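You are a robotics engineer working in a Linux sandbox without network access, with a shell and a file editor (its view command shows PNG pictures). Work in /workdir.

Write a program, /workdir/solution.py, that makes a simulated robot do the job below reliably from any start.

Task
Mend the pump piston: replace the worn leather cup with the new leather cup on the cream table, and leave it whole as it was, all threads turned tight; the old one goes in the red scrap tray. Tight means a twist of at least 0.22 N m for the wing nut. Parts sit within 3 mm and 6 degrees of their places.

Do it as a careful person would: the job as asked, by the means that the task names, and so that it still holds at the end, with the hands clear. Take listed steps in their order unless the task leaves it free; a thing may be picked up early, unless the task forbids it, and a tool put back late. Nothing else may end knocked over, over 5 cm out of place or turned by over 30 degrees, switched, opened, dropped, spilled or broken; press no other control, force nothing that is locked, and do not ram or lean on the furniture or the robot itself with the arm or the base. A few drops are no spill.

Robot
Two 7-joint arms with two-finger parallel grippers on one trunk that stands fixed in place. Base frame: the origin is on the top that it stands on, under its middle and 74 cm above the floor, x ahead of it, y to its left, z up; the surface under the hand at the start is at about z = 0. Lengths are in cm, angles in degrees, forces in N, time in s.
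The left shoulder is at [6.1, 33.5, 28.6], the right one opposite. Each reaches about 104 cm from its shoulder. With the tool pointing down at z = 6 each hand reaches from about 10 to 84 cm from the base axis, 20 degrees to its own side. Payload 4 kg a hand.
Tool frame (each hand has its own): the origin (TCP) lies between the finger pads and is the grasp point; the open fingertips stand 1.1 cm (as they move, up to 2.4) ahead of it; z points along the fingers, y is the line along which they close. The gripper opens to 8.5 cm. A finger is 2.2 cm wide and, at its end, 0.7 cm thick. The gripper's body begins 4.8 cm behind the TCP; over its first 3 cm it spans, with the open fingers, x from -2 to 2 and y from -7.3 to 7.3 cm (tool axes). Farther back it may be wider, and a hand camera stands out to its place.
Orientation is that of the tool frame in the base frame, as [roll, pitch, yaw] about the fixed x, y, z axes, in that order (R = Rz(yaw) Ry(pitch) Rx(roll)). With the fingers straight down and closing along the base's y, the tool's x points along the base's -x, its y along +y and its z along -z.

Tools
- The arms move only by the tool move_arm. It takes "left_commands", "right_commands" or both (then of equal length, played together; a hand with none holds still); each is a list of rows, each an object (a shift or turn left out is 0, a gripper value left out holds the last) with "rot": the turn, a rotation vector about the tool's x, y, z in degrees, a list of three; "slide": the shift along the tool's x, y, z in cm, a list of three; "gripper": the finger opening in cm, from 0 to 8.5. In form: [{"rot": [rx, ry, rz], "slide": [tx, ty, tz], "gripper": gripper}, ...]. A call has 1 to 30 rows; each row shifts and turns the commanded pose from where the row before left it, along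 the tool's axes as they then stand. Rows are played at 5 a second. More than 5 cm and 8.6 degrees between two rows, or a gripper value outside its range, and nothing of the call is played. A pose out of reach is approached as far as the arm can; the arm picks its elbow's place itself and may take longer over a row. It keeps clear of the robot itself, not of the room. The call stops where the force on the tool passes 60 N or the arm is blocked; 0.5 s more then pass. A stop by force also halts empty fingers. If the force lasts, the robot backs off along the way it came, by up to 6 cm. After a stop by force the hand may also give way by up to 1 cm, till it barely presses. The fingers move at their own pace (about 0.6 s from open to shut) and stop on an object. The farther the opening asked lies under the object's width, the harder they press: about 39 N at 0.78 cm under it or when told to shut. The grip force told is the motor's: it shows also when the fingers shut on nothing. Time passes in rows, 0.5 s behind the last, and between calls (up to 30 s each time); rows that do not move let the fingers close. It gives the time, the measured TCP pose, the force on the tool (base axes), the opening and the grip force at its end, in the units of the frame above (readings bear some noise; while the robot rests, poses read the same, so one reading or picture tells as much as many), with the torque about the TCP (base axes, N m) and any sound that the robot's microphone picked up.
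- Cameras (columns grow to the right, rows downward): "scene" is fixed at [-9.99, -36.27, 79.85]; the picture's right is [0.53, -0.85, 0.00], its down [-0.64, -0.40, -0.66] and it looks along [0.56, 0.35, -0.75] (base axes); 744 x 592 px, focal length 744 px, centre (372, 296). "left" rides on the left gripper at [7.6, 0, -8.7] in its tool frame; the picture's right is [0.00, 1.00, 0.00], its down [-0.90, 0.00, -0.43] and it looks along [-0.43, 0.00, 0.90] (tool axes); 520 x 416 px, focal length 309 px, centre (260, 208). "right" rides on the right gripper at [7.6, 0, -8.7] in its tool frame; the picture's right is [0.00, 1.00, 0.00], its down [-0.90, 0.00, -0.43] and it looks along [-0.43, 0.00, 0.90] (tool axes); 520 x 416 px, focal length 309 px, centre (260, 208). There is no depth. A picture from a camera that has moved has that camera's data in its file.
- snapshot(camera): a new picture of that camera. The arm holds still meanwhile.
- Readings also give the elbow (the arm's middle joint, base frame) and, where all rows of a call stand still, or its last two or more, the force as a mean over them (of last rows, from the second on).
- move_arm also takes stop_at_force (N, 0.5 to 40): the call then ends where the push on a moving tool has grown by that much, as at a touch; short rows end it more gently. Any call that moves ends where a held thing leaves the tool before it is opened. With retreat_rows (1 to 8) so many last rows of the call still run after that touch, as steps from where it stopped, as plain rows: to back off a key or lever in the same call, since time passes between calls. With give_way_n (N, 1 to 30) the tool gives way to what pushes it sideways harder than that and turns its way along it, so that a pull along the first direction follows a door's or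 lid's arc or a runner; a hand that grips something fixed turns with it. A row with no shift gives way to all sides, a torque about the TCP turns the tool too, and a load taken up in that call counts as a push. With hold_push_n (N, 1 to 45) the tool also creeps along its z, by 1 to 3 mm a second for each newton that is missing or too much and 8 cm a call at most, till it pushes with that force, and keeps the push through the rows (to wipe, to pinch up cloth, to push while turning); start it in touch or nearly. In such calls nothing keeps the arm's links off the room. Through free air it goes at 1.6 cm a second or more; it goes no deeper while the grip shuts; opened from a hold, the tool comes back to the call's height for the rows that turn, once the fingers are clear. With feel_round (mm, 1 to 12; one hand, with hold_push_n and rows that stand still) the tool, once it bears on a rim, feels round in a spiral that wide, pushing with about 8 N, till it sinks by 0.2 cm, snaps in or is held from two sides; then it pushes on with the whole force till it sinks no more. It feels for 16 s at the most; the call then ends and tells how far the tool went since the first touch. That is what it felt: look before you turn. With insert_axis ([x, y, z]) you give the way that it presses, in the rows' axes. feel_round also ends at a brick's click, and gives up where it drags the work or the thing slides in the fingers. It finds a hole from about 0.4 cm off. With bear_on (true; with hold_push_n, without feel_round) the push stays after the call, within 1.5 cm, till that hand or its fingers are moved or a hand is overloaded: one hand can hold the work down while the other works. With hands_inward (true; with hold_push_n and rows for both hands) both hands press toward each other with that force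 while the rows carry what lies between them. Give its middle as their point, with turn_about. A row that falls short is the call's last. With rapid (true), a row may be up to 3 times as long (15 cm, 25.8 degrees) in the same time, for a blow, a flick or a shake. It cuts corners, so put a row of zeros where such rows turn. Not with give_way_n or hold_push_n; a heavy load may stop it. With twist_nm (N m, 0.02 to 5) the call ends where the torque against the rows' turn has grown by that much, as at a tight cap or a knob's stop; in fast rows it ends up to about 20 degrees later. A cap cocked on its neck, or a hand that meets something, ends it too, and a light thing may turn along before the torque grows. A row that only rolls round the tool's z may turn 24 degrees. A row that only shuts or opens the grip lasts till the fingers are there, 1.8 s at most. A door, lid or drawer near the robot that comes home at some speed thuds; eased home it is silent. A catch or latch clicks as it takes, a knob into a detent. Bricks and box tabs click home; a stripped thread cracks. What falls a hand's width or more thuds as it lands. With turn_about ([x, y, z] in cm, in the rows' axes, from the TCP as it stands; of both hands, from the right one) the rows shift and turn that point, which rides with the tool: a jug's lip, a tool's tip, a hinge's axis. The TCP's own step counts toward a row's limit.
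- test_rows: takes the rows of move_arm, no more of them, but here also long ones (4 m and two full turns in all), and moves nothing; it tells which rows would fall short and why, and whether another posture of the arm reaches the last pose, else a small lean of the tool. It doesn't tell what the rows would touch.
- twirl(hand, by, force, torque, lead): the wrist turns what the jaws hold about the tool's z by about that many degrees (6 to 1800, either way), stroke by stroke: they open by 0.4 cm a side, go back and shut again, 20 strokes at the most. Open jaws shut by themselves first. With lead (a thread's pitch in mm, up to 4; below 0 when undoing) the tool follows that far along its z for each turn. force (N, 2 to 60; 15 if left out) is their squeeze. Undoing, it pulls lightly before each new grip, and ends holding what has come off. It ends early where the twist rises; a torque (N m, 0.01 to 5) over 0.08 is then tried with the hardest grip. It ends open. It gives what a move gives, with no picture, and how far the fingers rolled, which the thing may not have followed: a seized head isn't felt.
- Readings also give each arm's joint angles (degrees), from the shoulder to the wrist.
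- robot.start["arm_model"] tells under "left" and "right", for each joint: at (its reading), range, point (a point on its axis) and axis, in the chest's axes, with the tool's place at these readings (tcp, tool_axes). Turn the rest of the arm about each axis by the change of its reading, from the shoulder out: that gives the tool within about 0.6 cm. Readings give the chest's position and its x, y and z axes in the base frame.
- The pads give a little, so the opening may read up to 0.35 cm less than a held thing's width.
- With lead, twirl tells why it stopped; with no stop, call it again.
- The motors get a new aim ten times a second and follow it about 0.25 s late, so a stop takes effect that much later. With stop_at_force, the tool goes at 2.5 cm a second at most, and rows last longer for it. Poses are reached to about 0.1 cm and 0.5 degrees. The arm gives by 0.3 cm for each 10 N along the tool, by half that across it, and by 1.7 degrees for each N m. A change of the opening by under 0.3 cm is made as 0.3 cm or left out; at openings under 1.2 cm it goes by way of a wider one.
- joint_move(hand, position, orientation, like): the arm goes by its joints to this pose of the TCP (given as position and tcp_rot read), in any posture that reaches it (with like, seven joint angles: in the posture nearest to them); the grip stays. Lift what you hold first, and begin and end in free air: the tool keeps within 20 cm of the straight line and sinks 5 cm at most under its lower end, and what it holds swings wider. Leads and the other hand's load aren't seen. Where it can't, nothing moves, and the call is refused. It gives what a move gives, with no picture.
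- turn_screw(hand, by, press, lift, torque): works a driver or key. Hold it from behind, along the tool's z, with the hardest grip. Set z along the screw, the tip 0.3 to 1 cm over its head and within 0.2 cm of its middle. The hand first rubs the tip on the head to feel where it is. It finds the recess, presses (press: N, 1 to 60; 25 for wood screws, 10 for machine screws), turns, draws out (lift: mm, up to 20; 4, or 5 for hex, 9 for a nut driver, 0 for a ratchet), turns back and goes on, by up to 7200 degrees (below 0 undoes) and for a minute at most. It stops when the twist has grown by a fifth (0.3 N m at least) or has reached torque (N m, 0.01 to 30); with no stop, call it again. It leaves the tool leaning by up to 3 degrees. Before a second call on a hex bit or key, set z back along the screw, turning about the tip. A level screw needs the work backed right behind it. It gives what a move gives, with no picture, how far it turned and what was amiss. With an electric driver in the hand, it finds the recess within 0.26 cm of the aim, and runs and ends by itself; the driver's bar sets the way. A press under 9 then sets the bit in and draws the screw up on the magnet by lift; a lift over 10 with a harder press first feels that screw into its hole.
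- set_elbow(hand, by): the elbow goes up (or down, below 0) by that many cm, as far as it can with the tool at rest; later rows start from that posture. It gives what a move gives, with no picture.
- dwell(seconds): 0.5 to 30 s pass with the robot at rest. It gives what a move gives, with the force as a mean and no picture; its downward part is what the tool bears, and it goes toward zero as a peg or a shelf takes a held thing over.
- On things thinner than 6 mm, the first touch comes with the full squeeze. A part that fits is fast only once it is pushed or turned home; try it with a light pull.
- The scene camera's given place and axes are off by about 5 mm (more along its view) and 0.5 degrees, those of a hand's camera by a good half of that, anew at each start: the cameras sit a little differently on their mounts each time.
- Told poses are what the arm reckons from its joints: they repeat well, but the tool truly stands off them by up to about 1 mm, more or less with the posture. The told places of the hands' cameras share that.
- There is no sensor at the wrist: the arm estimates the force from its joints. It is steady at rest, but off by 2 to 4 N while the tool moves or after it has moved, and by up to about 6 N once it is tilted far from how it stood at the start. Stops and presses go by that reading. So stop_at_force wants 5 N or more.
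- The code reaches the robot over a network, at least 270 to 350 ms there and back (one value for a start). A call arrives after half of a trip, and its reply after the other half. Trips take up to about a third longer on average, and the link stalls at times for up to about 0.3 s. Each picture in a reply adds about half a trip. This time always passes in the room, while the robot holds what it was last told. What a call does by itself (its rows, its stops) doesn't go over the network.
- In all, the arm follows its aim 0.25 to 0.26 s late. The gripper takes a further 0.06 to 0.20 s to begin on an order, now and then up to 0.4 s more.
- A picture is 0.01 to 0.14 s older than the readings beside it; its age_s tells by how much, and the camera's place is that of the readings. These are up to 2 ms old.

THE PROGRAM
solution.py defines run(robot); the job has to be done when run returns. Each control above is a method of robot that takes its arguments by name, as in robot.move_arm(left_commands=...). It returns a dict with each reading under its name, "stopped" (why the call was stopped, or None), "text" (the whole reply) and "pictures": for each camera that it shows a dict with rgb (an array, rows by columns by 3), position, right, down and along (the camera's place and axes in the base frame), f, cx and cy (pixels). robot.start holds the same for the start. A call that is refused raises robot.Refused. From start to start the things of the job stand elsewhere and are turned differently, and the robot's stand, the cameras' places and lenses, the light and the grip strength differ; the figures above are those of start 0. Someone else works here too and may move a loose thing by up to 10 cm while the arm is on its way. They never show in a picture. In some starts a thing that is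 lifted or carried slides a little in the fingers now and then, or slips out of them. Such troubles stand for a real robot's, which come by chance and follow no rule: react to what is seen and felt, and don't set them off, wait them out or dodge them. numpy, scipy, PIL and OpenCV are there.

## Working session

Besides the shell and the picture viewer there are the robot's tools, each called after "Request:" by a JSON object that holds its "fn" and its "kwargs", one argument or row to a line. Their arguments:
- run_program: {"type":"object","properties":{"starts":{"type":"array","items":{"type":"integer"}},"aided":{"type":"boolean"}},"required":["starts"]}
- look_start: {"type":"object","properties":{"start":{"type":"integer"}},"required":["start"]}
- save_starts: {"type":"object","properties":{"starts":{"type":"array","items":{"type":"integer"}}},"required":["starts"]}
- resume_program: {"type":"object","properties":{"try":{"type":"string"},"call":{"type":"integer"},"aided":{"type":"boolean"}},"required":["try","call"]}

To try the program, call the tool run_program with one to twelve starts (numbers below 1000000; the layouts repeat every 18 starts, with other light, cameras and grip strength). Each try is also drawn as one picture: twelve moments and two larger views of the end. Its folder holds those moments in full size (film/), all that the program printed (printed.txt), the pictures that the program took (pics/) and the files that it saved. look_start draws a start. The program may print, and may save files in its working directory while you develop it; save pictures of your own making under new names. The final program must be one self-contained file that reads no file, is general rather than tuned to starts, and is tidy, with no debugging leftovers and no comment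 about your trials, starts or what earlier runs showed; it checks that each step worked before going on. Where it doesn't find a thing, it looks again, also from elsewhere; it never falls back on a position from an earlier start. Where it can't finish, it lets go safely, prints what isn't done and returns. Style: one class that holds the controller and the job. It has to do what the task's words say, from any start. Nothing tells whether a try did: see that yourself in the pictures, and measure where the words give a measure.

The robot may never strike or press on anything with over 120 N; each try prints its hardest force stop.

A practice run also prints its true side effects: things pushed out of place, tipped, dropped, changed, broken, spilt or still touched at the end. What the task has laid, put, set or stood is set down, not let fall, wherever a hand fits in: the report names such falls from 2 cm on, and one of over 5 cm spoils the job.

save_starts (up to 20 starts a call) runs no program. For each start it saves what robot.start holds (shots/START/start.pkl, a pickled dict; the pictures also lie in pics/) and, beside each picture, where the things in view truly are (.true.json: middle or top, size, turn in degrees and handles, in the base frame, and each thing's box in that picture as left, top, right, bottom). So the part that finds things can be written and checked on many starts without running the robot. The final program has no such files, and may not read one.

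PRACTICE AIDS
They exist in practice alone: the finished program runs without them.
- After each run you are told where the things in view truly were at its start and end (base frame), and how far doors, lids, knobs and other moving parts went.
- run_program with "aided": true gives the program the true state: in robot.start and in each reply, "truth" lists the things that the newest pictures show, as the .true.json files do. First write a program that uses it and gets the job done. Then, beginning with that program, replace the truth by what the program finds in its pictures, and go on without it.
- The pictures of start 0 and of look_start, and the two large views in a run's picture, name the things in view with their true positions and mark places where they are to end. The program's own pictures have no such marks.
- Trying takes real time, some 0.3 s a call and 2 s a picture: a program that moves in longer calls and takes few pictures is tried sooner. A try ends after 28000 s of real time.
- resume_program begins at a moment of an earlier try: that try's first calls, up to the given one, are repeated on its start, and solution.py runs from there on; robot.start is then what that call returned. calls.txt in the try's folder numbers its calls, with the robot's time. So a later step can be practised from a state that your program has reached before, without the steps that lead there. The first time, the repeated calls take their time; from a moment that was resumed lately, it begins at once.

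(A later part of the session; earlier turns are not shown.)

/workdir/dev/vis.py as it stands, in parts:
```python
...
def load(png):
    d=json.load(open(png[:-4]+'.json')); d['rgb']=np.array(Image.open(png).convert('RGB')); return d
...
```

View /tmp/a.png

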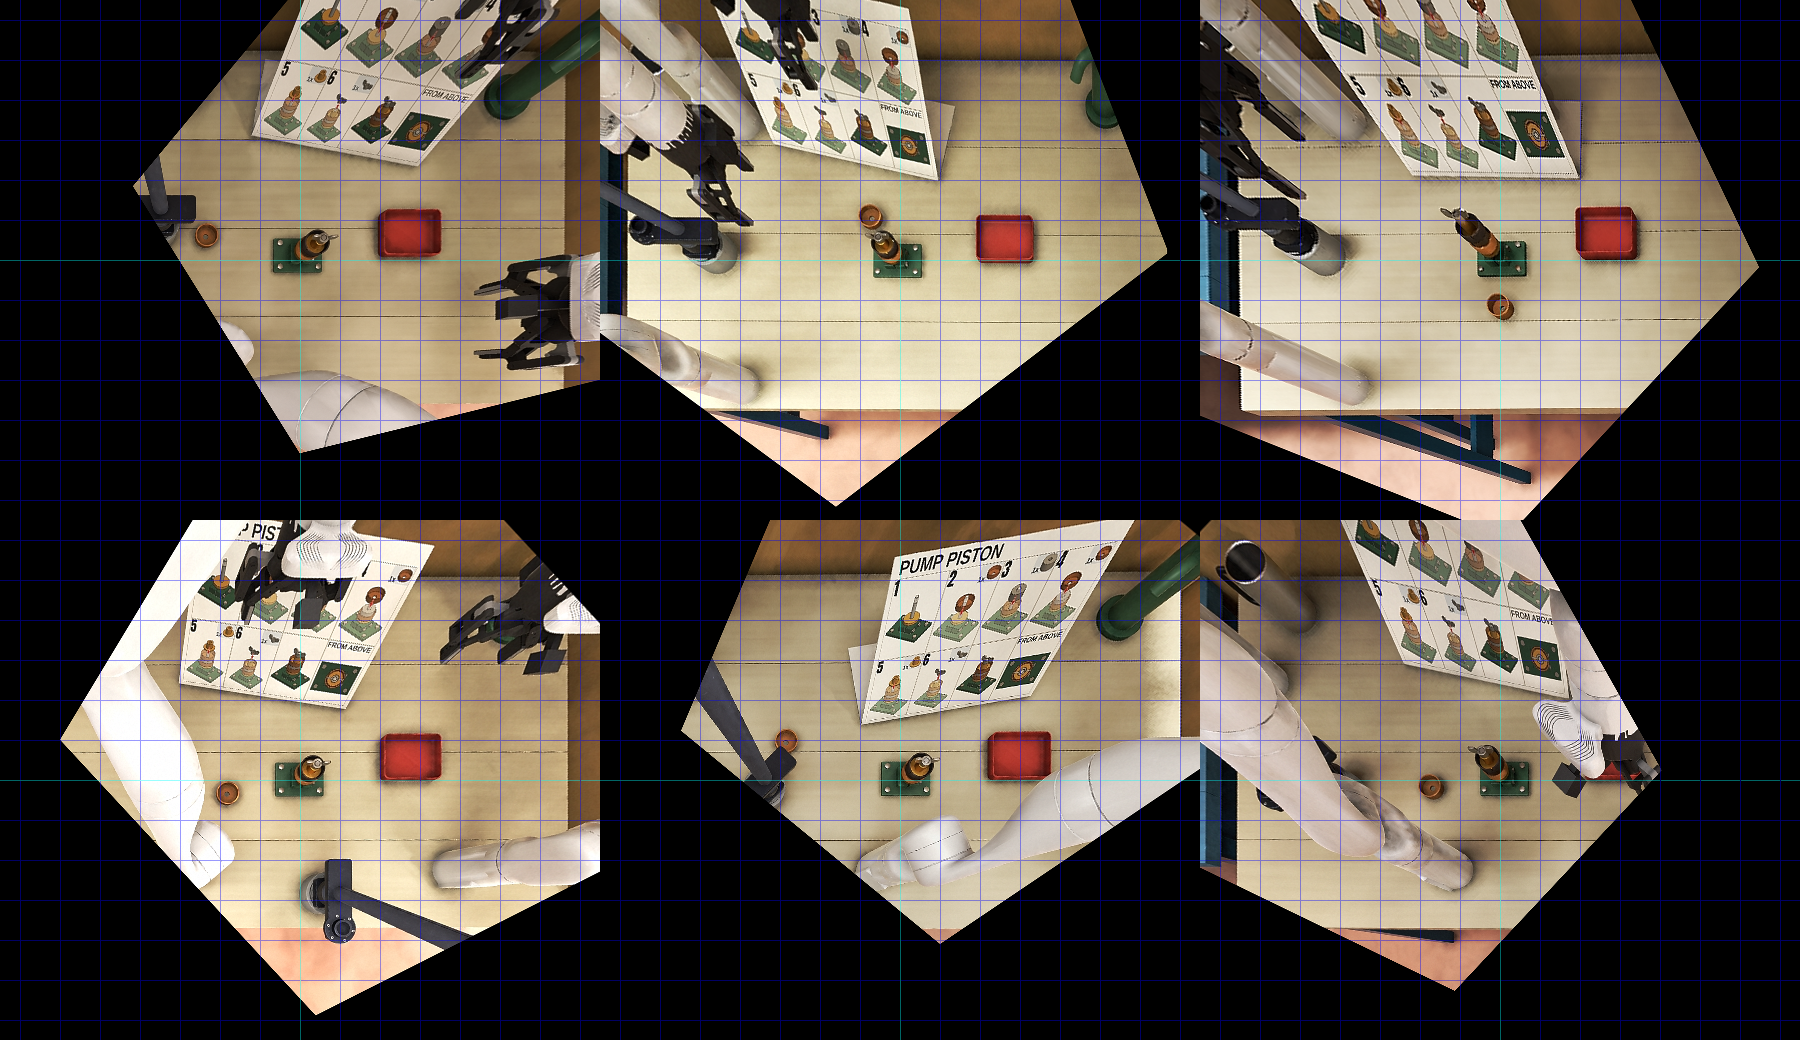

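View /tmp/b.png

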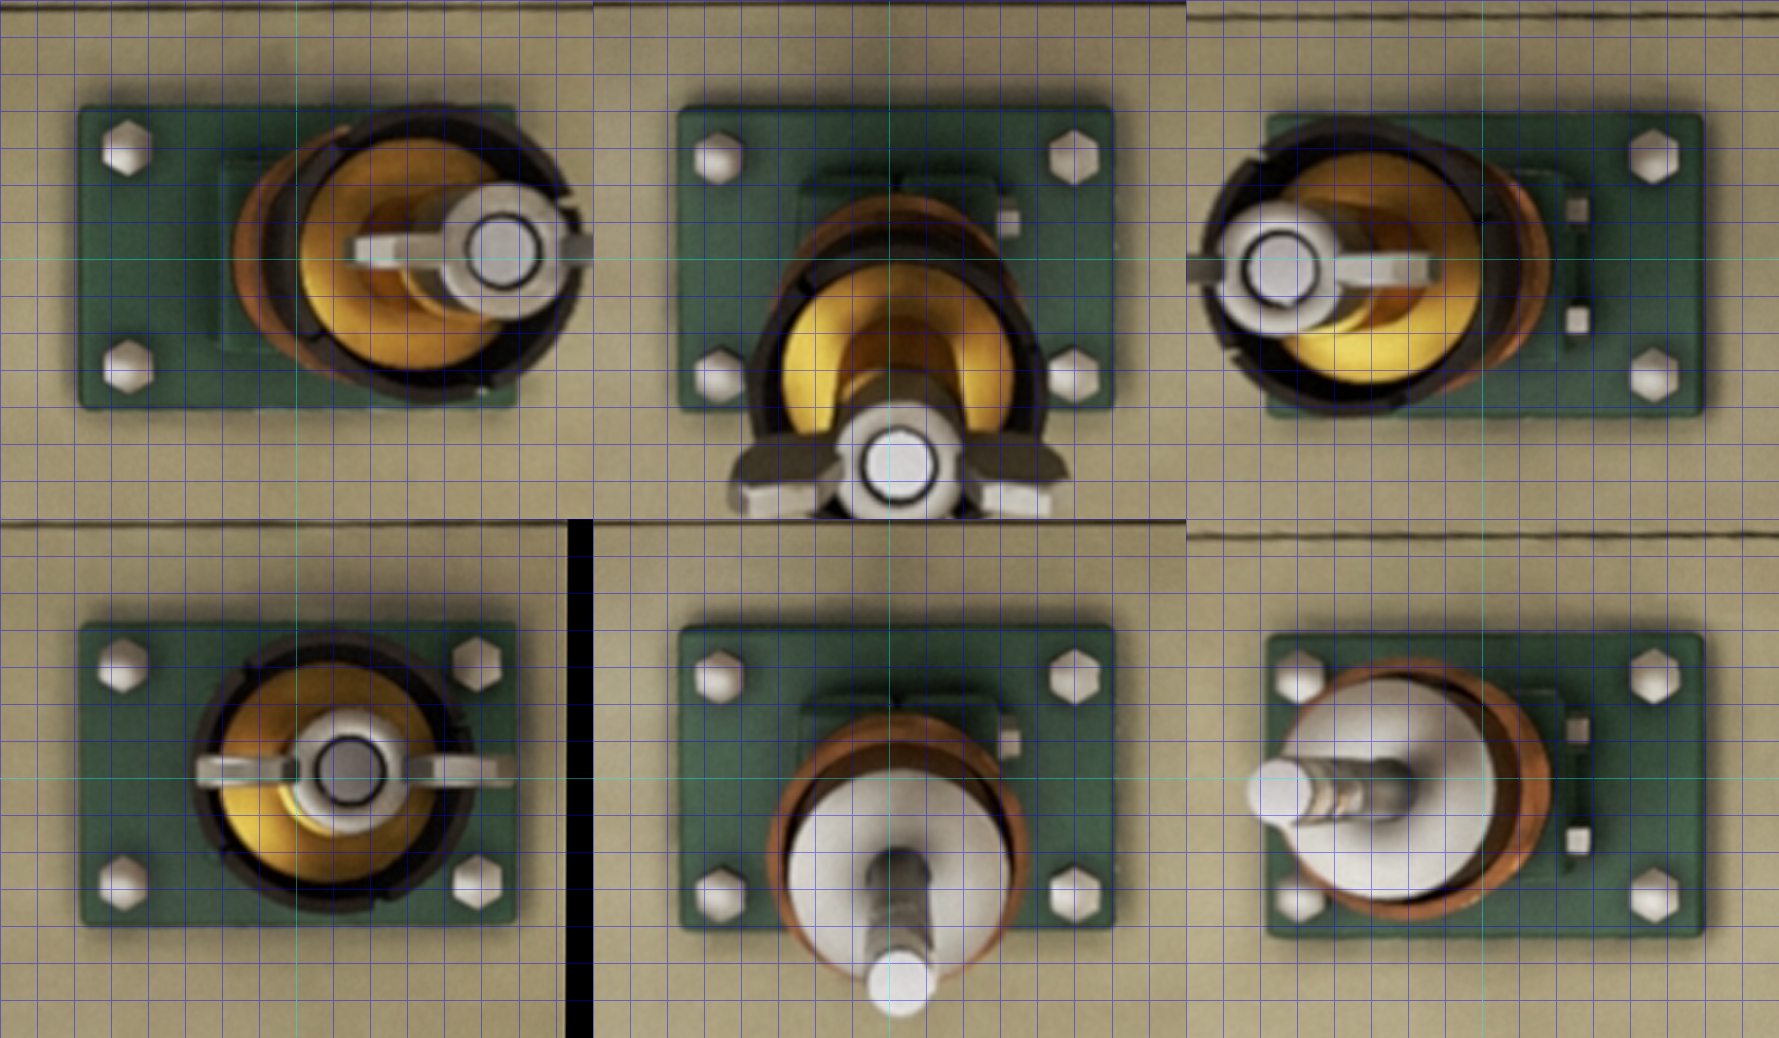

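```bash
cd /workdir; grep -m3 "joints allow" -r runs/002_start0/printed.txt; python - <<'E'
import pickle
s=pickle.load(open('runs/008_start0/shots.pkl','rb'))
for k,v in s[0][3].items():
    if k not in('truth','text'): print(k,v)
print(s[0][3]['text'])
print(s[0][3]['truth'])
E
grep -n "hold_push\|feel\|sank" -r runs/009_start0/printed.txt | cut -c1-500; tail -20 runs/010_start0/printed.txt | cut -c1-300
```

```text
     ["left joints allow a turn about the tool's z of: [10.0, -350.0]"]
dict_keys(['stopped', 'text', 'time', 'left_position', 'left_tcp_rot', 'left_wrist_force', 'left_moment', 'left_finger_gap', 'left_gripper_force', 'left_joint angles', 'left_elbow', 'right_position', 'right_tcp_rot', 'right_wrist_force', 'right_moment', 'right_finger_gap', 'right_gripper_force', 'right_joint angles', 'right_elbow', "left joints allow a turn about the tool's z of", 'chest position', 'chest axes', 'truth', 'pictures'])
left joints allow a turn about the tool's z of: [10.0, -350.0]
stopped None
time 140.9
left_position [43.68, 24.55, 43.08]
left_tcp_rot [-180.0, 0.1, 180.0]
left_wrist_force [-0.2, -0.1, -1.2]
left_moment [0.01, -0.05, 0.0]
left_finger_gap 8.53
left_gripper_force 0.0
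left_joint angles [-3.5, 11.3, -21.0, 71.9, 4.1, 97.4, 163.4]
left_elbow [14.0, 34.1, 69.9]
right_position [35.02, -22.14, 3.16]
right_tcp_rot [-179.8, 0.4, -179.9]
right_wrist_force [0.2, 0.3, 0.0]
right_moment [0.07, 0.06, 0.11]
right_finger_gap 2.08
right_gripper_force 38.5
right_joint angles [-18.1, 47.9, -56.8, 130.8, 69.3, 42.0, 89.7]
right_elbow [35.11, -43.4, 57.21]
right joints allow a turn about the tool's z of [360.0, -90.0]
chest position [-0.01, -0.02, 28.58]
chest axes [[1.0, 0.0, 0.0], [0.0, 1.0, 0.0], [0.0, 0.0, 1.0]]
time: 140.9
left_position: [43.68, 24.55, 43.08]
left_tcp_rot: [-180.0, 0.1, 180.0]
left_wrist_force: [-0.2, -0.1, -1.2]
left_moment: [0.01, -0.05, 0.0]
left_finger_gap: 8.53
left_gripper_force: 0.0
left_joint angles: [-3.5, 11.3, -21.0, 71.9, 4.1, 97.4, 163.4]
left_elbow: [14.0, 34.1, 69.9]
right_position: [35.02, -22.14, 3.16]
right_tcp_rot: [-179.8, 0.4, -179.9]
right_wrist_force: [0.2, 0.3, 0.0]
right_moment: [0.07, 0.06, 0.11]
right_finger_gap: 2.08
right_gripper_force: 38.5
right_joint angles: [-18.1, 47.9, -56.8, 130.8, 69.3, 42.0, 89.7]
right_elbow: [35.11, -43.4, 57.21]
right joints allow a turn about the tool's z of: [360.0, -90.0]
chest position: [-0.01, -0.02, 28.58]
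chest axes: [[1.0, 0.0, 0.0], [0.0, 1.0, 0.0], [0.0, 0.0, 1.0]]
[{'name': 'leather cup', 'centre': [35.0, -6.5, 5.0], 'size': [5.6, 5.6, 1.6], 'yaw': 0.0, 'tilt': 0, 'foot_top_z': [4.2, 5.8]}, {'name': 'piston spacer', 'centre': [35.0, -6.5, 5.7], 'size': [4.4, 4.4, 2.2], 'yaw': 0.0, 'tilt': 0, 'foot_top_z': [4.6, 6.8]}, {'name': 'leather cup', 'centre': [12.2, -1.9, 0.8], 'size': [5.6, 5.6, 1.6], 'yaw': -97.0, 'tilt': 0, 'foot_top_z': [0.0, 1.6]}, {'name': 'brass follower', 'centre': [35.0, -6.5, 8.4], 'size': [4.4, 4.4, 2.4], 'yaw': 0.0, 'tilt': 0, 'foot_top_z': [7.2, 9.6]}, {'name': 'wing nut', 'centre': [35.1, -22.1, 1.6], 'size': [5.2, 2.1, 2.1], 'yaw': -180.0, 'tilt': 0, 'foot_top_z': [0.5, 2.7]}, {'name': 'worn leather cup', 'centre': [35.0, -6.5, 7.6], 'size': [5.6, 5.6, 1.6], 'yaw': 0.0, 'tilt': 0, 'foot_top_z': [6.8, 8.4]}, {'name': 'pump scrap', 'top': [62.0, -1.5, 0.4], 'size': [13.4, 10.4], 'yaw': 0.0}, {'name': 'red scrap tray', 'centre': [62.0, -1.5, 1.2], 'size': [14.0, 11.0, 2.4], 'yaw': 0.0, 'tilt': 0, 'foot_top_z': [0.0, 2.4]}, {'name': 'leaflet', 'centre': [46.0, 28.8, 13.3], 'size': [42.0, 19.3, 26.5], 'yaw': -10.0, 'tilt': 0, 'foot_top_z': [0.0, 26.5]}]
40:feel 273.1 [35.13, -6.58, 8.93] [-179.7, -0.2, 0.0] F [-0.5, -0.6, 1.4] M [0.13, -0.06, 0.17] 5.12 9.4 j2 31.0 [([35.0, -6.5, 5.0], 0.0, 0), ([35.1, -6.5, 7.7], -103.0, 2)] ['the right tool went since the first touch: [-0.05, -0.17, -4.0]', 'stopped in row 5 (right hand): it sank and bears again, or is held from two sides; the commanded pose is now the measured one']
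64:feel 318.6 [34.9, -6.66, 12.27] [-179.9, -0.2, 0.1] F [-1.5, 0.0, 1.6] M [0.08, -0.14, 0.22] 2.39 38.6 j2 27.1 [([35.0, -6.6, 10.2], 0.0, 0)] ['the right tool went since the first touch: [0.18, -0.26, -1.61]', 'stopped in row 5 (right hand): it sank and bears again, or is held from two sides; the commanded pose is now the measured one']
left_position: [33.15, 26.17, 54.36]
left_tcp_rot: [-180.0, 0.1, 180.0]
left_wrist_force: [-0.4, 0.8, -0.4]
left_moment: [-0.19, -0.06, -0.07]
left_finger_gap: 8.53
left_gripper_force: 0.0
left_joint angles: [-5.9, 0.8, -20.2, 61.5, 0.3, 117.7, 165.8]
left_elbow: [6.31, 33.6, 70.7]
left hand out of reach, approached as far as the arm can: row 5 (row 5: joint 6 at its end (1 is at the shoulder); short by 3.8 cm and 0.0 degrees)
right_position: [35.02, -6.57, 30.03]
right_tcp_rot: [-179.9, 0.1, 104.0]
right_wrist_force: [0.3, -0.2, -0.2]
right_moment: [0.21, 0.08, -0.01]
right_finger_gap: 6.19
right_gripper_force: 0.0
right_joint angles: [11.1, 16.8, -41.0, 92.5, 11.3, 75.2, 50.1]
right_elbow: [17.59, -31.41, 69.0]
left joints allow a turn about the tool's z of: [10.0, -340.0]
chest position: [-0.01, -0.02, 28.58]
chest axes: [[1.0, 0.0, 0.0], [0.0, 1.0, 0.0], [0.0, 0.0, 1.0]]
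```

```bash
cd /workdir; cat > dev/aided.py <<'E'
import numpy as np, pickle
from scipy.spatial.transform import Rotation as Rot
def down(psi, tilt=0):
    return Rot.from_euler('z',psi,degrees=True).as_matrix()@np.diag([-1.,1,-1])@Rot.from_euler('y',tilt,degrees=True).as_matrix()
def wrap(a,m=360): return (a+m/2)%m-m/2
SH=np.array([6.1,-33.5])
def az(p): return np.degrees(np.arctan2(p[1]-SH[1],p[0]-SH[0]))
class Lost(Exception): pass
NUT,FOL,WORN,CUP='wing nut','brass follower','worn leather cup','leather cup'
GRIP={NUT:2.62,FOL:3.75,WORN:2.15,CUP:2.25}
SHUT={NUT:0,FOL:0,WORN:4.8,CUP:4.8}
WIDE={NUT:4.5,FOL:5.0,WORN:7.6,CUP:7.6}
REL={NUT:4.0,FOL:4.0,WORN:6.6,CUP:6.6}
HALF={NUT:1.05,FOL:1.2,WORN:.8,CUP:.8}
SEAT={NUT:9.6,FOL:7.2,WORN:6.8,CUP:6.8}
class J:
    def __init__(s,robot):
        s.r=robot; s.last=robot.start; s.shots=[]; s.T={}; s.held=None; s.rel=None; s.prev={}; s.n=0; s.rod=None
        s.note(robot.start)
    def note(s,o):
        for t in o.get('truth',[]):
            if 'centre' not in t: continue
            if t['name']==CUP and abs(t['centre'][2]-5.0)<.15 and t['tilt']<3 and (s.rod is None or np.hypot(*(np.array(t['centre'][:2])-s.rod))<.3): continue
            s.T[t['name']]=t
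        p,R=s.pose()
        for n,t in s.T.items():
            c=np.array(t['centre'])
            if n==s.held:
                rel=R.T@(c-p)
                if s.rel is None or np.linalg.norm(rel-s.rel[0])>.2 or abs(t['tilt']-s.rel[1])>2:
                    print(f'  ** held {n} rel',np.round(rel,2),'tilt',t['tilt'],'yaw',t['yaw'],'at',t['centre'],'t',s.last['time']); s.rel=(rel,t['tilt'])
            elif n in s.prev and np.linalg.norm(c-s.prev[n])>.25: print(f'  ** moved {n}',s.prev[n],'->',c,'tilt',t['tilt'],'yaw',t['yaw'],'t',s.last['time'])
            s.prev[n]=c
    def pose(s,h='right'):
        return np.array(s.last[h+'_position'],float),Rot.from_euler('xyz',s.last[h+'_tcp_rot'],degrees=True).as_matrix()
    def psi(s):
        R=s.pose()[1]; return np.degrees(np.arctan2(-R[0,1],R[1,1]))
    def mid(s,p): return s.psi()-s.last['right_joint angles'][6]+az(p)-az(s.pose()[0])
    def mv(s,rows,tag='',h='right',quiet=False,**k):
        o=s.r.move_arm(**{h+'_commands':rows},**k); s.last=o; s.n+=1
        ex=[l for l in o['text'].split('\n') if not l.startswith(('left_','right_','time','chest')) and 'joints allow' not in l]
        if not quiet or ex: print(s.n,tag,o['time'],o[h+'_position'],'psi',round(s.psi()),'F',o[h+'_wrist_force'],'M',o[h+'_moment'],o[h+'_finger_gap'],o[h+'_gripper_force'],'j7',o[h+'_joint angles'][6],'el',o[h+'_elbow'],ex or '')
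        s.note(o); return o
    def to(s,p,yaw=None,tag='to',step=4.,g=None,fine=0,quiet=False,**k):
        p=np.array(p,float); p0,R0=s.pose(); psi=s.psi()
        turn=0 if yaw is None else s.mid(p)+wrap(yaw-s.mid(p))-psi
        lean=Rot.from_matrix(R0.T@down(psi)).as_rotvec()
        n=int(max(1,np.ceil(np.linalg.norm(p-p0)/step),np.ceil((abs(turn)+np.degrees(np.linalg.norm(lean)))/8.4)))
        Rs=[Rot.from_euler('z',turn*i/n,degrees=True).as_matrix()@R0@Rot.from_rotvec(lean*i/n).as_matrix() for i in range(n+1)]
        rows=[{'rot':Rot.from_matrix(a.T@b).as_rotvec(degrees=True).tolist(),'slide':(a.T@(p-p0)/n).tolist()} for a,b in zip(Rs,Rs[1:])]
        if g is not None: rows[0]['gripper']=g
        for i in range(0,n,30):
            o=s.mv(rows[i:i+30],tag,quiet=quiet,**k)
            if o['stopped']: return o
        for i in range(fine):
            if np.linalg.norm(s.pose()[0]-p)<0.05: break
            o=s.to(p,yaw,tag+' fine',quiet=True)
        return o
    def snap(s,tag,c='right'):
        o=s.r.snapshot(camera=c); s.n+=1; s.note(o)
        pic=dict(o['pictures'][c]); 
        s.shots.append(dict(tag=tag,cam=c,pic=pic,read={k:v for k,v in s.last.items() if k not in('pictures','truth','arm_model')},truth=dict(s.T),held=s.held))
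        print(s.n,'snap',tag)
    def park(s):
        p0,R0=s.pose('left'); p=np.array([36,20,70.]); R=down(-25,-35)
        if R[0,2]<0: R=down(-25,35)
        rv=Rot.from_matrix(R0.T@R).as_rotvec(degrees=True); n=14
        rows=[{'rot':(rv/n).tolist(),'slide':((R0@Rot.from_rotvec(rv*i/n,degrees=True).as_matrix()).T@(p-p0)/n).tolist(),'gripper':2} for i in range(n)]
        s.mv(rows,'park',h='left')
    def C(s,n): return np.array(s.T[n]['centre'])
    def travel(s,p,yaw,g=None,z=17):
        p=np.array(p,float); p0=s.pose()[0]; z=max(z,p[2])
        def chk(o):
            if o['stopped'] and s.held and s.last['right_finger_gap']<(1.5 if s.held in(NUT,FOL) else 4.9) or o['stopped'] and 'left the tool' in o['stopped']: raise Lost()
        if p0[2]<z-.3: chk(s.to([*p0[:2],z],None,'rise'))
        chk(s.to([*p[:2],z],yaw,'over',g=g))
        if p[2]<z-.3: chk(s.to(p,yaw,'sink'))
    def best_yaw(s,xy,z,opts=None,wide=7.3):
        xy=np.array(xy[:2]); best=[]
        hull=np.array([[x,y,h] for x,y,h in [(0,wide,4.8),(0,-wide,4.8),(0,wide,8),(0,-wide,8),(0,4.5,-1),(0,-4.5,-1),(9,1.5,7),(9,-1.5,7),(9,0,7),(8,4.5,18),(8,-4.5,18)]])
        L=s.T['leaflet']; a=np.radians(L['yaw']); nl=np.array([-np.sin(a),np.cos(a)])
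        m=s.mid(xy)
        for yaw in (np.arange(-150,151,15)+m if opts is None else [m+wrap(o-m) for o in opts]):
            P=(down(yaw)@(hull*[1,1,-1]).T).T+[*xy,z]
            d=np.hypot(*(P[:,:2]-s.rod).T); dp=np.where(P[:,2]<8.6,d-3.2,np.where(P[:,2]<12.5,d-2.7,9))
            dl=(np.array(L['centre'][:2])-P[:,:2])@nl-9.65+P[:,2]*.36
            dm=np.hypot(P[:,0]-2,P[:,1])-7; db=np.hypot(*(P[:,:2]-SH).T)-7
            cl=min(dp.min(),dl.min(),dm.min(),db.min(),4)
            best.append((cl-abs(yaw-m)/100-(5 if abs(yaw-m)>160 else 0),yaw,cl))
        b=max(best); print('yaw',np.round(b,1),'mid',round(m)); return b[1]
    def spot(s):
        best=[]
        for a in range(0,360,15):
            for r in (14,17):
                q=s.rod+r*np.array([np.cos(np.radians(a)),np.sin(np.radians(a))])
                L=s.T['leaflet']; b=np.radians(L['yaw']); nl=np.array([-np.sin(b),np.cos(b)])
                cl=[np.linalg.norm(q-s.C(n)[:2])-3 for n in (NUT,FOL,CUP) if s.C(n)[2]<3]+[np.linalg.norm(q-s.C('red scrap tray')[:2])-8,(np.array(L['centre'][:2])-q)@nl-14,np.hypot(q[0]-2,q[1])-11,np.linalg.norm(q-SH)-13]
                best.append((min(min(cl),9)-r/10-abs(np.linalg.norm(q-SH)-40)/20,tuple(q)))
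        return np.array(max(best)[1])
    def grip(s,n):
        s.mv([{'gripper':SHUT[n]}],'grip'); s.held=n; s.rel=None; s.note({})
    def release(s,n):
        s.held=None; s.mv([{'gripper':REL[n]}],'open')
    def offset(s,n):
        d=s.C(n)-s.pose()[0]; d[2]-=HALF[n]; 
        if np.linalg.norm(d-[0,0,-GRIP[n]])>2: raise Lost()
        return np.where(np.abs(d-[0,0,-GRIP[n]])<.2,[0,0,-GRIP[n]],d)
    def pick(s,n):
        for k in range(5):
            c=s.C(n); t=s.T[n]
            yaw=s.best_yaw(c,GRIP[n],[t['yaw'],t['yaw']+180] if n==NUT else None,7.3 if n in(CUP,WORN) else 6.3)
            s.travel([*c[:2],17],yaw,g=WIDE[n]); s.snap('high '+n)
            if np.linalg.norm(s.C(n)-c)>.5: continue
            s.to([*c[:2],8],yaw,'low'); s.snap('low '+n)
            if np.linalg.norm(s.C(n)-c)>.3: continue
            if t['tilt']>12 or c[2]>2.2: print('NOT UPRIGHT',t); s.to([*c[:2],12],yaw+90); s.snap('odd '+n); s.snap('odd','scene'); raise RuntimeError('odd')
            s.to([*c[:2],5.2],yaw,'near',fine=1)
            o=s.to([*c[:2],c[2]-HALF[n]+GRIP[n]],yaw,'down',step=.5,stop_at_force=10)
            s.snap('around '+n)
            if np.linalg.norm(s.C(n)-c)>.5: continue
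            s.grip(n); s.snap('gripped '+n); return
    def lay(s,n,xy,z0=0,yaw=None):
        yaw=s.best_yaw(xy,GRIP[n],wide=6.3) if yaw is None else yaw
        s.travel([*xy,15.5],yaw,z=15.5); s.snap('carried '+n)
        if n==WORN and np.linalg.norm(s.C('red scrap tray')[:2]-xy)>1: xy=s.C('red scrap tray')[:2]; s.to([*xy,15.5],yaw); s.snap('carried '+n)
        d=s.offset(n)
        s.to([*xy,z0-d[2]+1.0],yaw,'sink'); s.offset(n)
        s.to([*xy,z0-d[2]-.5],yaw,'touch',step=.15,stop_at_force=6)
        s.snap('set '+n); s.release(n); s.to([*xy,10],yaw,'up'); s.snap('laid '+n)
    def lift(s,n):
        p=s.pose()[0]
        o=s.to([*p[:2],GRIP[n]+12],None,'lift',step=.5,stop_at_force=15); s.snap('lifted '+n); s.offset(n)
    def take_off(s,n):
        yaw=s.mid(s.rod)
        s.travel([*s.rod,17],yaw,g=WIDE[n]); s.snap('stack '+n)
        s.to([*s.rod,14],yaw,'near',fine=1)
        s.to([*s.rod,SEAT[n]+GRIP[n]],yaw,'down',step=.5,stop_at_force=10,fine=1)
        s.grip(n); s.snap('gripped on rod '+n); s.lift(n)
    def onto(s,n,yaw):
        p=s.pose()[0]
        s.to([*p[:2],p[2]+2],None,'raise',step=1); s.snap('raised '+n); s.offset(n)
        s.travel([*s.rod,GRIP[n]+12.3],yaw,z=GRIP[n]+12.3); s.snap('above '+n); d=s.offset(n)
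        s.to([*(s.rod-d[:2]),11.1-d[2]],yaw,'aim',fine=2); s.snap('aimed '+n); return s.offset(n)
    def fit(s,n):
        yaw=s.mid(s.rod); d=s.onto(n,yaw)
        s.to([*(s.rod-d[:2]),SEAT[n]-d[2]-.5],yaw,'thread',step=.15,stop_at_force=6)
        for k in range(4):
            if s.pose()[0][2]+d[2]<SEAT[n]+.3: break
            s.snap('stuck '+n)
            s.mv([{}]*5,'feel',hold_push_n=6,feel_round=5)
        s.snap('seated '+n); print(s.T[n]); s.release(n); s.to([*s.rod,17],yaw,'up'); s.snap('fitted '+n); print(s.T[n])
    def unscrew(s):
        m=s.mid(s.rod); y0=m-90+wrap(s.T[NUT]['yaw']-(m-90),180); z=12.2
        s.travel([*s.rod,17],y0,g=6.3); s.to([*s.rod,15],y0,fine=1); s.to([*s.rod,z],y0,'down',step=.5,stop_at_force=10,fine=1)
        cs=[]
        for k in range(16):
            s.mv([{'gripper':0}],'grip',quiet=True); a=s.pose()[0]
            if k in(0,1,6): s.snap('nut grip')
            s.mv([{'rot':[0,0,-12],'slide':[0,0,-.0875/15]}]*15,'undo'); b=s.pose()[0]; cs.append((a+b)[:2]/2)
            if k in(0,1,6): s.snap('nut turned')
            s.mv([{'slide':[0,0,-.1]}]*3,'pull',quiet=True); dz=s.pose()[0][2]-b[2]; print('   pull',round(dz,2),s.last['right_wrist_force'],s.T[NUT]['centre'],s.T[NUT]['yaw'],'mid',np.round(cs[-1]-s.rod,2))
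            if dz>.19: break
            s.mv([{'slide':[0,0,.3]}],quiet=True); z+=.0875
            s.mv([{'gripper':6.3}]+[{'rot':[0,0,12]}]*15,'back',quiet=True)
            s.to([*s.rod,z],y0,quiet=True)
        s.rod=np.mean(cs,0); s.held=NUT; s.rel=None; s.snap('freed'); s.lift(NUT)
    def screw(s):
        y0=s.mid(s.rod)+90; d=s.onto(NUT,y0)
        s.to([*(s.rod-d[:2]),10-d[2]],y0,'touch',step=.1,stop_at_force=6); s.snap('nut touch'); z=s.pose()[0][2]
        for k in range(15):
            o=s.mv([{'rot':[0,0,12],'slide':[0,0,.0875/15]}]*15,'run',twist_nm=.3); print('   ',s.T[NUT])
            if o['stopped']: break
            if k==0:
                b=s.pose()[0]; s.mv([{'slide':[0,0,-.1]}]*2,'pull',quiet=True); print('   pull',s.pose()[0][2]-b[2],s.last['right_wrist_force']); s.mv([{'slide':[0,0,.2]}],quiet=True)
            z-=.0875; s.held=None
            s.mv([{'gripper':6.3}]+[{'rot':[0,0,-12]}]*15,'back',quiet=True); s.to([*s.rod,z],y0,quiet=True); s.mv([{'gripper':0}],quiet=True)
        s.held=None
        for i in range(16):
            o=s.mv([{'rot':[0,0,4]}],'tight'); print('   ',s.T[NUT]['yaw'])
            if o['right_moment'][2]>.9: break
        s.snap('tight'); s.release(NUT); s.to([*s.rod,19],None); s.snap('done')
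    def retry(s,n,f,picked):
        for k in range(4):
            try:
                if not picked: s.pick(n)
                return f()
            except Lost:
                print('LOST',n,s.T[n]); s.held=None; picked=False; s.snap('lost '+n)
                s.last=s.r.dwell(seconds=1); s.n+=1; s.note(s.last); p=s.pose()[0]; s.to([*p[:2],max(p[2],22)],None); s.snap('lost high '+n); s.snap('lost','scene'); print(s.T[n])
    def run(s):
        s.rod=s.C(NUT)[:2]; s.park()
        m=s.mid(s.rod)
        s.to([*s.rod,max(28,s.pose()[0][2]-6)],m+90,'survey'); s.snap('survey'); s.snap('scene','scene')
        for y in (90,0,-90):
            s.to([*s.rod,18],m+y,'view'); s.snap('piston')
        try: s.unscrew(); ok=True
        except Lost: ok=False; s.held=None
        s.retry(NUT,lambda:s.lay(NUT,s.spot()),ok)
        try: s.take_off(FOL); ok=True
        except Lost: ok=False; s.held=None
        s.retry(FOL,lambda:s.lay(FOL,s.spot()),ok)
        try: s.take_off(WORN); ok=True
        except Lost: ok=False; s.held=None
        T='red scrap tray'
        s.retry(WORN,lambda:s.lay(WORN,s.C(T)[:2],.4,s.best_yaw(s.C(T),2.6,[s.T[T]['yaw']+90,s.T[T]['yaw']-90])),ok)
        s.travel([*s.rod,17],s.mid(s.rod)); s.snap('bare')
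        s.retry(CUP,lambda:s.fit(CUP),False)
        s.retry(FOL,lambda:s.fit(FOL),False)
        s.retry(NUT,s.screw,False)
        s.to([*s.rod,30],None); s.snap('end'); s.snap('end','scene')
def run(robot):
    j=J(robot)
    try: j.run()
    except RuntimeError as e: print('END',e)
    finally: pickle.dump(j.shots,open('shots.pkl','wb'))
E
cp dev/aided.py solution.py
```

```text
(no output)
```

Request:
{"fn": "run_program", "kwargs": {
  "starts": [10,12],
  "aided": true
}}

```text
start 10: the program ran to its end; ended at 502 s after 300 calls; force stops 0; side effects: none; picture: runs/011_start10/film.png
truly, at the start (base frame, cm): leather cup middle [28.5, 5.0, 5.0], turned -90.0 degrees; piston spacer middle [28.5, 5.0, 5.7], turned -90.0 degrees; leather cup middle [24.9, 23.0, 0.8], turned -142.0 degrees; brass follower middle [28.5, 5.0, 8.4], turned -90.0 degrees; wing nut middle [28.5, 5.0, 10.6], turned -90.0 degrees; worn leather cup middle [28.5, 5.0, 7.6], turned -90.0 degrees; pump scrap top [33.5, -22.0, 0.4], turned -90.0 degrees; leaflet middle [58.8, 12.8, 13.3], turned -99.0 degrees; red scrap tray middle [33.5, -22.0, 1.2], turned -90.0 degrees
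truly, at the end (base frame, cm): leather cup middle [28.6, 5.0, 5.0], turned -91.0 degrees; piston spacer middle [28.6, 5.0, 5.7], turned -91.0 degrees; leather cup middle [28.5, 5.0, 7.6], turned -153.0 degrees; brass follower middle [28.5, 5.0, 8.4], turned -78.0 degrees; wing nut middle [28.5, 5.0, 10.6], turned -19.0 degrees; worn leather cup middle [33.5, -22.0, 1.2], turned -163.0 degrees; pump scrap top [33.5, -22.0, 0.4], turned -90.0 degrees; leaflet middle [58.8, 12.8, 13.3], turned -99.0 degrees; red scrap tray middle [33.5, -22.0, 1.2], turned -90.0 degrees
ut', 'centre': [28.5, 5.0, 11.0], 'size': [5.2, 2.1, 2.1], 'yaw': -23.0, 'tilt': 0, 'foot_top_z': [9.9, 12.0]}
273 run 450.8 [28.55, 5.04, 12.56] psi 164 F [3.4, 2.0, 0.8] M [0.01, 0.19, -0.02] 2.07 29.8 j7 -70.6 el [15.81, -14.09, 64.89] 
    {'name': 'wing nut', 'centre': [28.5, 5.0, 10.9], 'size': [5.2, 2.1, 2.1], 'yaw': 156.0, 'tilt': 0, 'foot_top_z': [9.8, 11.9]}
277 run 461.8 [28.45, 5.05, 12.4] psi 164 F [-1.2, -0.6, -2.1] M [-0.17, 0.25, 0.0] 2.07 29.4 j7 -70.2 el [15.77, -14.0, 64.79] 
    {'name': 'wing nut', 'centre': [28.5, 5.0, 10.8], 'size': [5.2, 2.1, 2.1], 'yaw': -25.0, 'tilt': 0, 'foot_top_z': [9.7, 11.8]}
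281 run 472.6 [28.56, 5.01, 12.37] psi 164 F [3.2, -0.7, 2.5] M [0.27, 0.02, 0.06] 2.07 29.9 j7 -70.2 el [15.6, -13.99, 64.89] 
    {'name': 'wing nut', 'centre': [28.5, 5.0, 10.7], 'size': [5.2, 2.1, 2.1], 'yaw': 154.0, 'tilt': 0, 'foot_top_z': [9.7, 11.8]}
285 run 483.2 [28.54, 5.03, 12.3] psi 164 F [2.0, -2.2, 1.8] M [-0.07, 0.25, 0.13] 2.07 30.2 j7 -69.8 el [15.68, -13.9, 64.8] 
    {'name': 'wing nut', 'centre': [28.5, 5.0, 10.6], 'size': [5.2, 2.1, 2.1], 'yaw': -15.0, 'tilt': 0, 'foot_top_z': [9.6, 11.7]}
289 run 492.0 [28.51, 5.0, 12.31] psi -40 F [-0.2, -0.8, 1.5] M [0.16, -0.01, 0.02] 1.96 30.1 j7 57.4 el [26.0, -19.3, 63.0] ['stopped in row 3 (right hand): the torque grew by the amount asked; the commanded pose is now the measured one']
    {'name': 'wing nut', 'centre': [28.5, 5.0, 10.6], 'size': [5.2, 2.1, 2.1], 'yaw': -15.0, 'tilt': 0, 'foot_top_z': [9.6, 11.7]}
290 tight 493.0 [28.5, 5.01, 12.31] psi -43 F [0.8, -0.2, 2.3] M [0.05, 0.14, 0.4] 2.0 29.6 j7 54.8 el [25.7, -19.2, 63.11] 
    -15.0
291 tight 494.0 [28.51, 5.0, 12.31] psi -47 F [0.8, -0.8, -0.3] M [-0.04, 0.15, 0.32] 2.05 29.8 j7 51.7 el [25.49, -19.09, 63.21] 
    -15.0
292 tight 495.0 [28.51, 5.0, 12.3] psi -50 F [1.9, -1.3, -0.4] M [0.08, 0.23, 0.87] 2.07 30.1 j7 49.1 el [25.21, -19.0, 63.28] 
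    -15.0
293 tight 496.0 [28.51, 5.0, 12.3] psi -54 F [2.7, -1.9, 1.2] M [0.23, -0.01, 0.97] 2.12 29.8 j7 45.9 el [25.02, -18.9, 63.41] 
    -19.0
294 snap tight
295 open 497.8 [28.51, 5.0, 12.3] psi -56 F [2.3, -2.8, 1.4] M [0.42, 0.31, 0.05] 4.0 0.0 j7 44.4 el [24.81, -18.8, 63.41] 
296 to 499.0 [28.48, 5.05, 19.08] psi -56 F [0.2, 0.1, -1.8] M [-0.1, 0.0, -0.05] 4.0 0.0 j7 47.9 el [22.5, -21.7, 65.61] 
297 snap done
298 to 500.8 [28.56, 5.03, 29.97] psi -56 F [1.0, -0.5, -0.7] M [-0.01, 0.09, -0.01] 4.0 0.0 j7 51.9 el [19.6, -24.29, 67.41] 
299 snap end
300 snap end

start 12: the program ran to its end; ended at 496 s after 281 calls; force stops 0; side effects: none; picture: runs/011_start12/film.png
truly, at the start (base frame, cm): leather cup middle [27.2, -22.3, 5.0], turned -45.0 degrees; piston spacer middle [27.2, -22.3, 5.7], turned -45.0 degrees; leather cup middle [12.8, 4.9, 0.8], turned -99.0 degrees; brass follower middle [27.2, -22.3, 8.4], turned -45.0 degrees; wing nut middle [27.2, -22.3, 10.6], turned -45.0 degrees; worn leather cup middle [27.2, -22.3, 7.6], turned -45.0 degrees; pump scrap top [49.9, -37.8, 0.4], turned -45.0 degrees; leaflet middle [51.6, -9.5, 13.3], turned -36.0 degrees; red scrap tray middle [49.9, -37.8, 1.2], turned -45.0 degrees
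truly, at the end (base frame, cm): leather cup middle [27.2, -22.3, 5.0], turned -45.0 degrees; piston spacer middle [27.2, -22.3, 5.7], turned -45.0 degrees; leather cup middle [27.2, -22.3, 7.6], turned -141.0 degrees; brass follower middle [27.2, -22.3, 8.4], turned -6.0 degrees; wing nut middle [27.2, -22.3, 10.6], turned -36.0 degrees; worn leather cup middle [49.9, -37.8, 1.2], turned -56.0 degrees; pump scrap top [49.9, -37.8, 0.4], turned -45.0 degrees; leaflet middle [51.6, -9.5, 13.3], turned -36.0 degrees; red scrap tray middle [49.9, -37.8, 1.2], turned -45.0 degrees
0.1, 0.72] 2.0 41.0 j7 -49.8 el [13.9, -32.29, 69.89] 
    -32.0
261 tight 476.9 [27.21, -22.21, 12.3] psi 161 F [-0.6, -1.4, 0.3] M [0.25, -0.08, 0.57] 2.05 41.0 j7 -53.7 el [13.8, -32.2, 69.89] 
    -32.0
262 tight 477.9 [27.21, -22.21, 12.3] psi 157 F [0.3, -0.6, 0.3] M [0.18, 0.01, 0.5] 2.05 40.7 j7 -57.3 el [13.79, -32.1, 69.91] 
    -33.0
263 tight 478.9 [27.18, -22.18, 12.3] psi 153 F [-1.4, 0.7, 1.7] M [-0.08, -0.12, 0.46] 2.08 41.3 j7 -61.0 el [13.68, -32.01, 69.9] 
    -33.0
264 tight 479.9 [27.18, -22.18, 12.3] psi 149 F [-0.8, -0.2, 2.2] M [0.09, -0.08, 0.38] 2.08 40.9 j7 -64.8 el [13.71, -31.79, 69.9] 
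    -33.0
265 tight 481.0 [27.17, -22.17, 12.3] psi 145 F [-1.6, 0.1, 1.8] M [0.13, -0.18, 0.32] 2.08 40.8 j7 -68.6 el [13.61, -31.72, 69.89] 
    -33.0
266 tight 482.0 [27.18, -22.17, 12.29] psi 141 F [-1.6, 0.4, 1.6] M [0.13, -0.25, 0.33] 2.08 41.0 j7 -72.2 el [13.6, -31.71, 70.0] 
    -33.0
267 tight 483.1 [27.17, -22.15, 12.29] psi 137 F [-0.6, 0.4, 1.9] M [-0.01, -0.09, 0.21] 2.05 41.3 j7 -76.1 el [13.51, -31.6, 70.01] 
    -33.0
268 tight 484.1 [27.19, -22.17, 12.29] psi 133 F [-0.1, 1.3, 2.3] M [-0.02, -0.14, 0.14] 2.05 40.6 j7 -79.7 el [13.5, -31.48, 70.0] 
    -33.0
269 tight 485.1 [27.18, -22.16, 12.29] psi 128 F [0.1, 0.3, 2.0] M [0.1, -0.05, 0.08] 1.97 40.8 j7 -83.6 el [13.37, -31.42, 70.0] 
    -33.0
270 tight 486.2 [27.2, -22.17, 12.29] psi 125 F [-0.2, -0.1, 1.3] M [0.02, -0.01, 0.28] 1.92 40.8 j7 -86.6 el [13.38, -31.3, 70.01] 
    -33.0
271 tight 487.2 [27.18, -22.13, 12.29] psi 122 F [-0.5, 0.0, 1.1] M [0.01, -0.09, 0.59] 1.97 40.7 j7 -90.3 el [13.31, -31.22, 70.01] 
    -33.0
272 tight 488.2 [27.21, -22.19, 12.29] psi 117 F [0.0, 1.2, 1.8] M [0.22, 0.0, 0.58] 2.0 40.8 j7 -93.7 el [13.3, -31.11, 69.99] 
    -33.0
273 tight 489.2 [27.22, -22.2, 12.28] psi 114 F [1.4, -1.2, 1.4] M [0.16, 0.02, 0.89] 2.05 40.7 j7 -97.0 el [13.21, -30.99, 70.01] 
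    -33.0
274 tight 490.3 [27.22, -22.2, 12.28] psi 110 F [0.7, -1.3, 0.7] M [0.19, 0.08, 0.95] 2.05 41.0 j7 -100.5 el [13.19, -30.91, 70.01] 
    -35.0
275 snap tight
276 open 492.0 [27.22, -22.2, 12.28] psi 109 F [-0.6, 0.1, 1.1] M [0.09, -0.1, 0.13] 4.08 0.1 j7 -101.7 el [13.19, -30.91, 70.01] 
277 to 493.2 [27.22, -22.25, 19.05] psi 108 F [-0.5, -1.4, 1.1] M [0.26, -0.02, 0.18] 4.05 0.0 j7 -97.8 el [6.19, -33.49, 70.72] 
278 snap done
279 to 495.2 [27.29, -22.17, 30.0] psi 109 F [-0.6, -0.3, 1.9] M [0.02, -0.2, 0.12] 4.08 0.0 j7 -96.5 el [0.29, -35.41, 70.2] 
280 snap end
281 snap end
```

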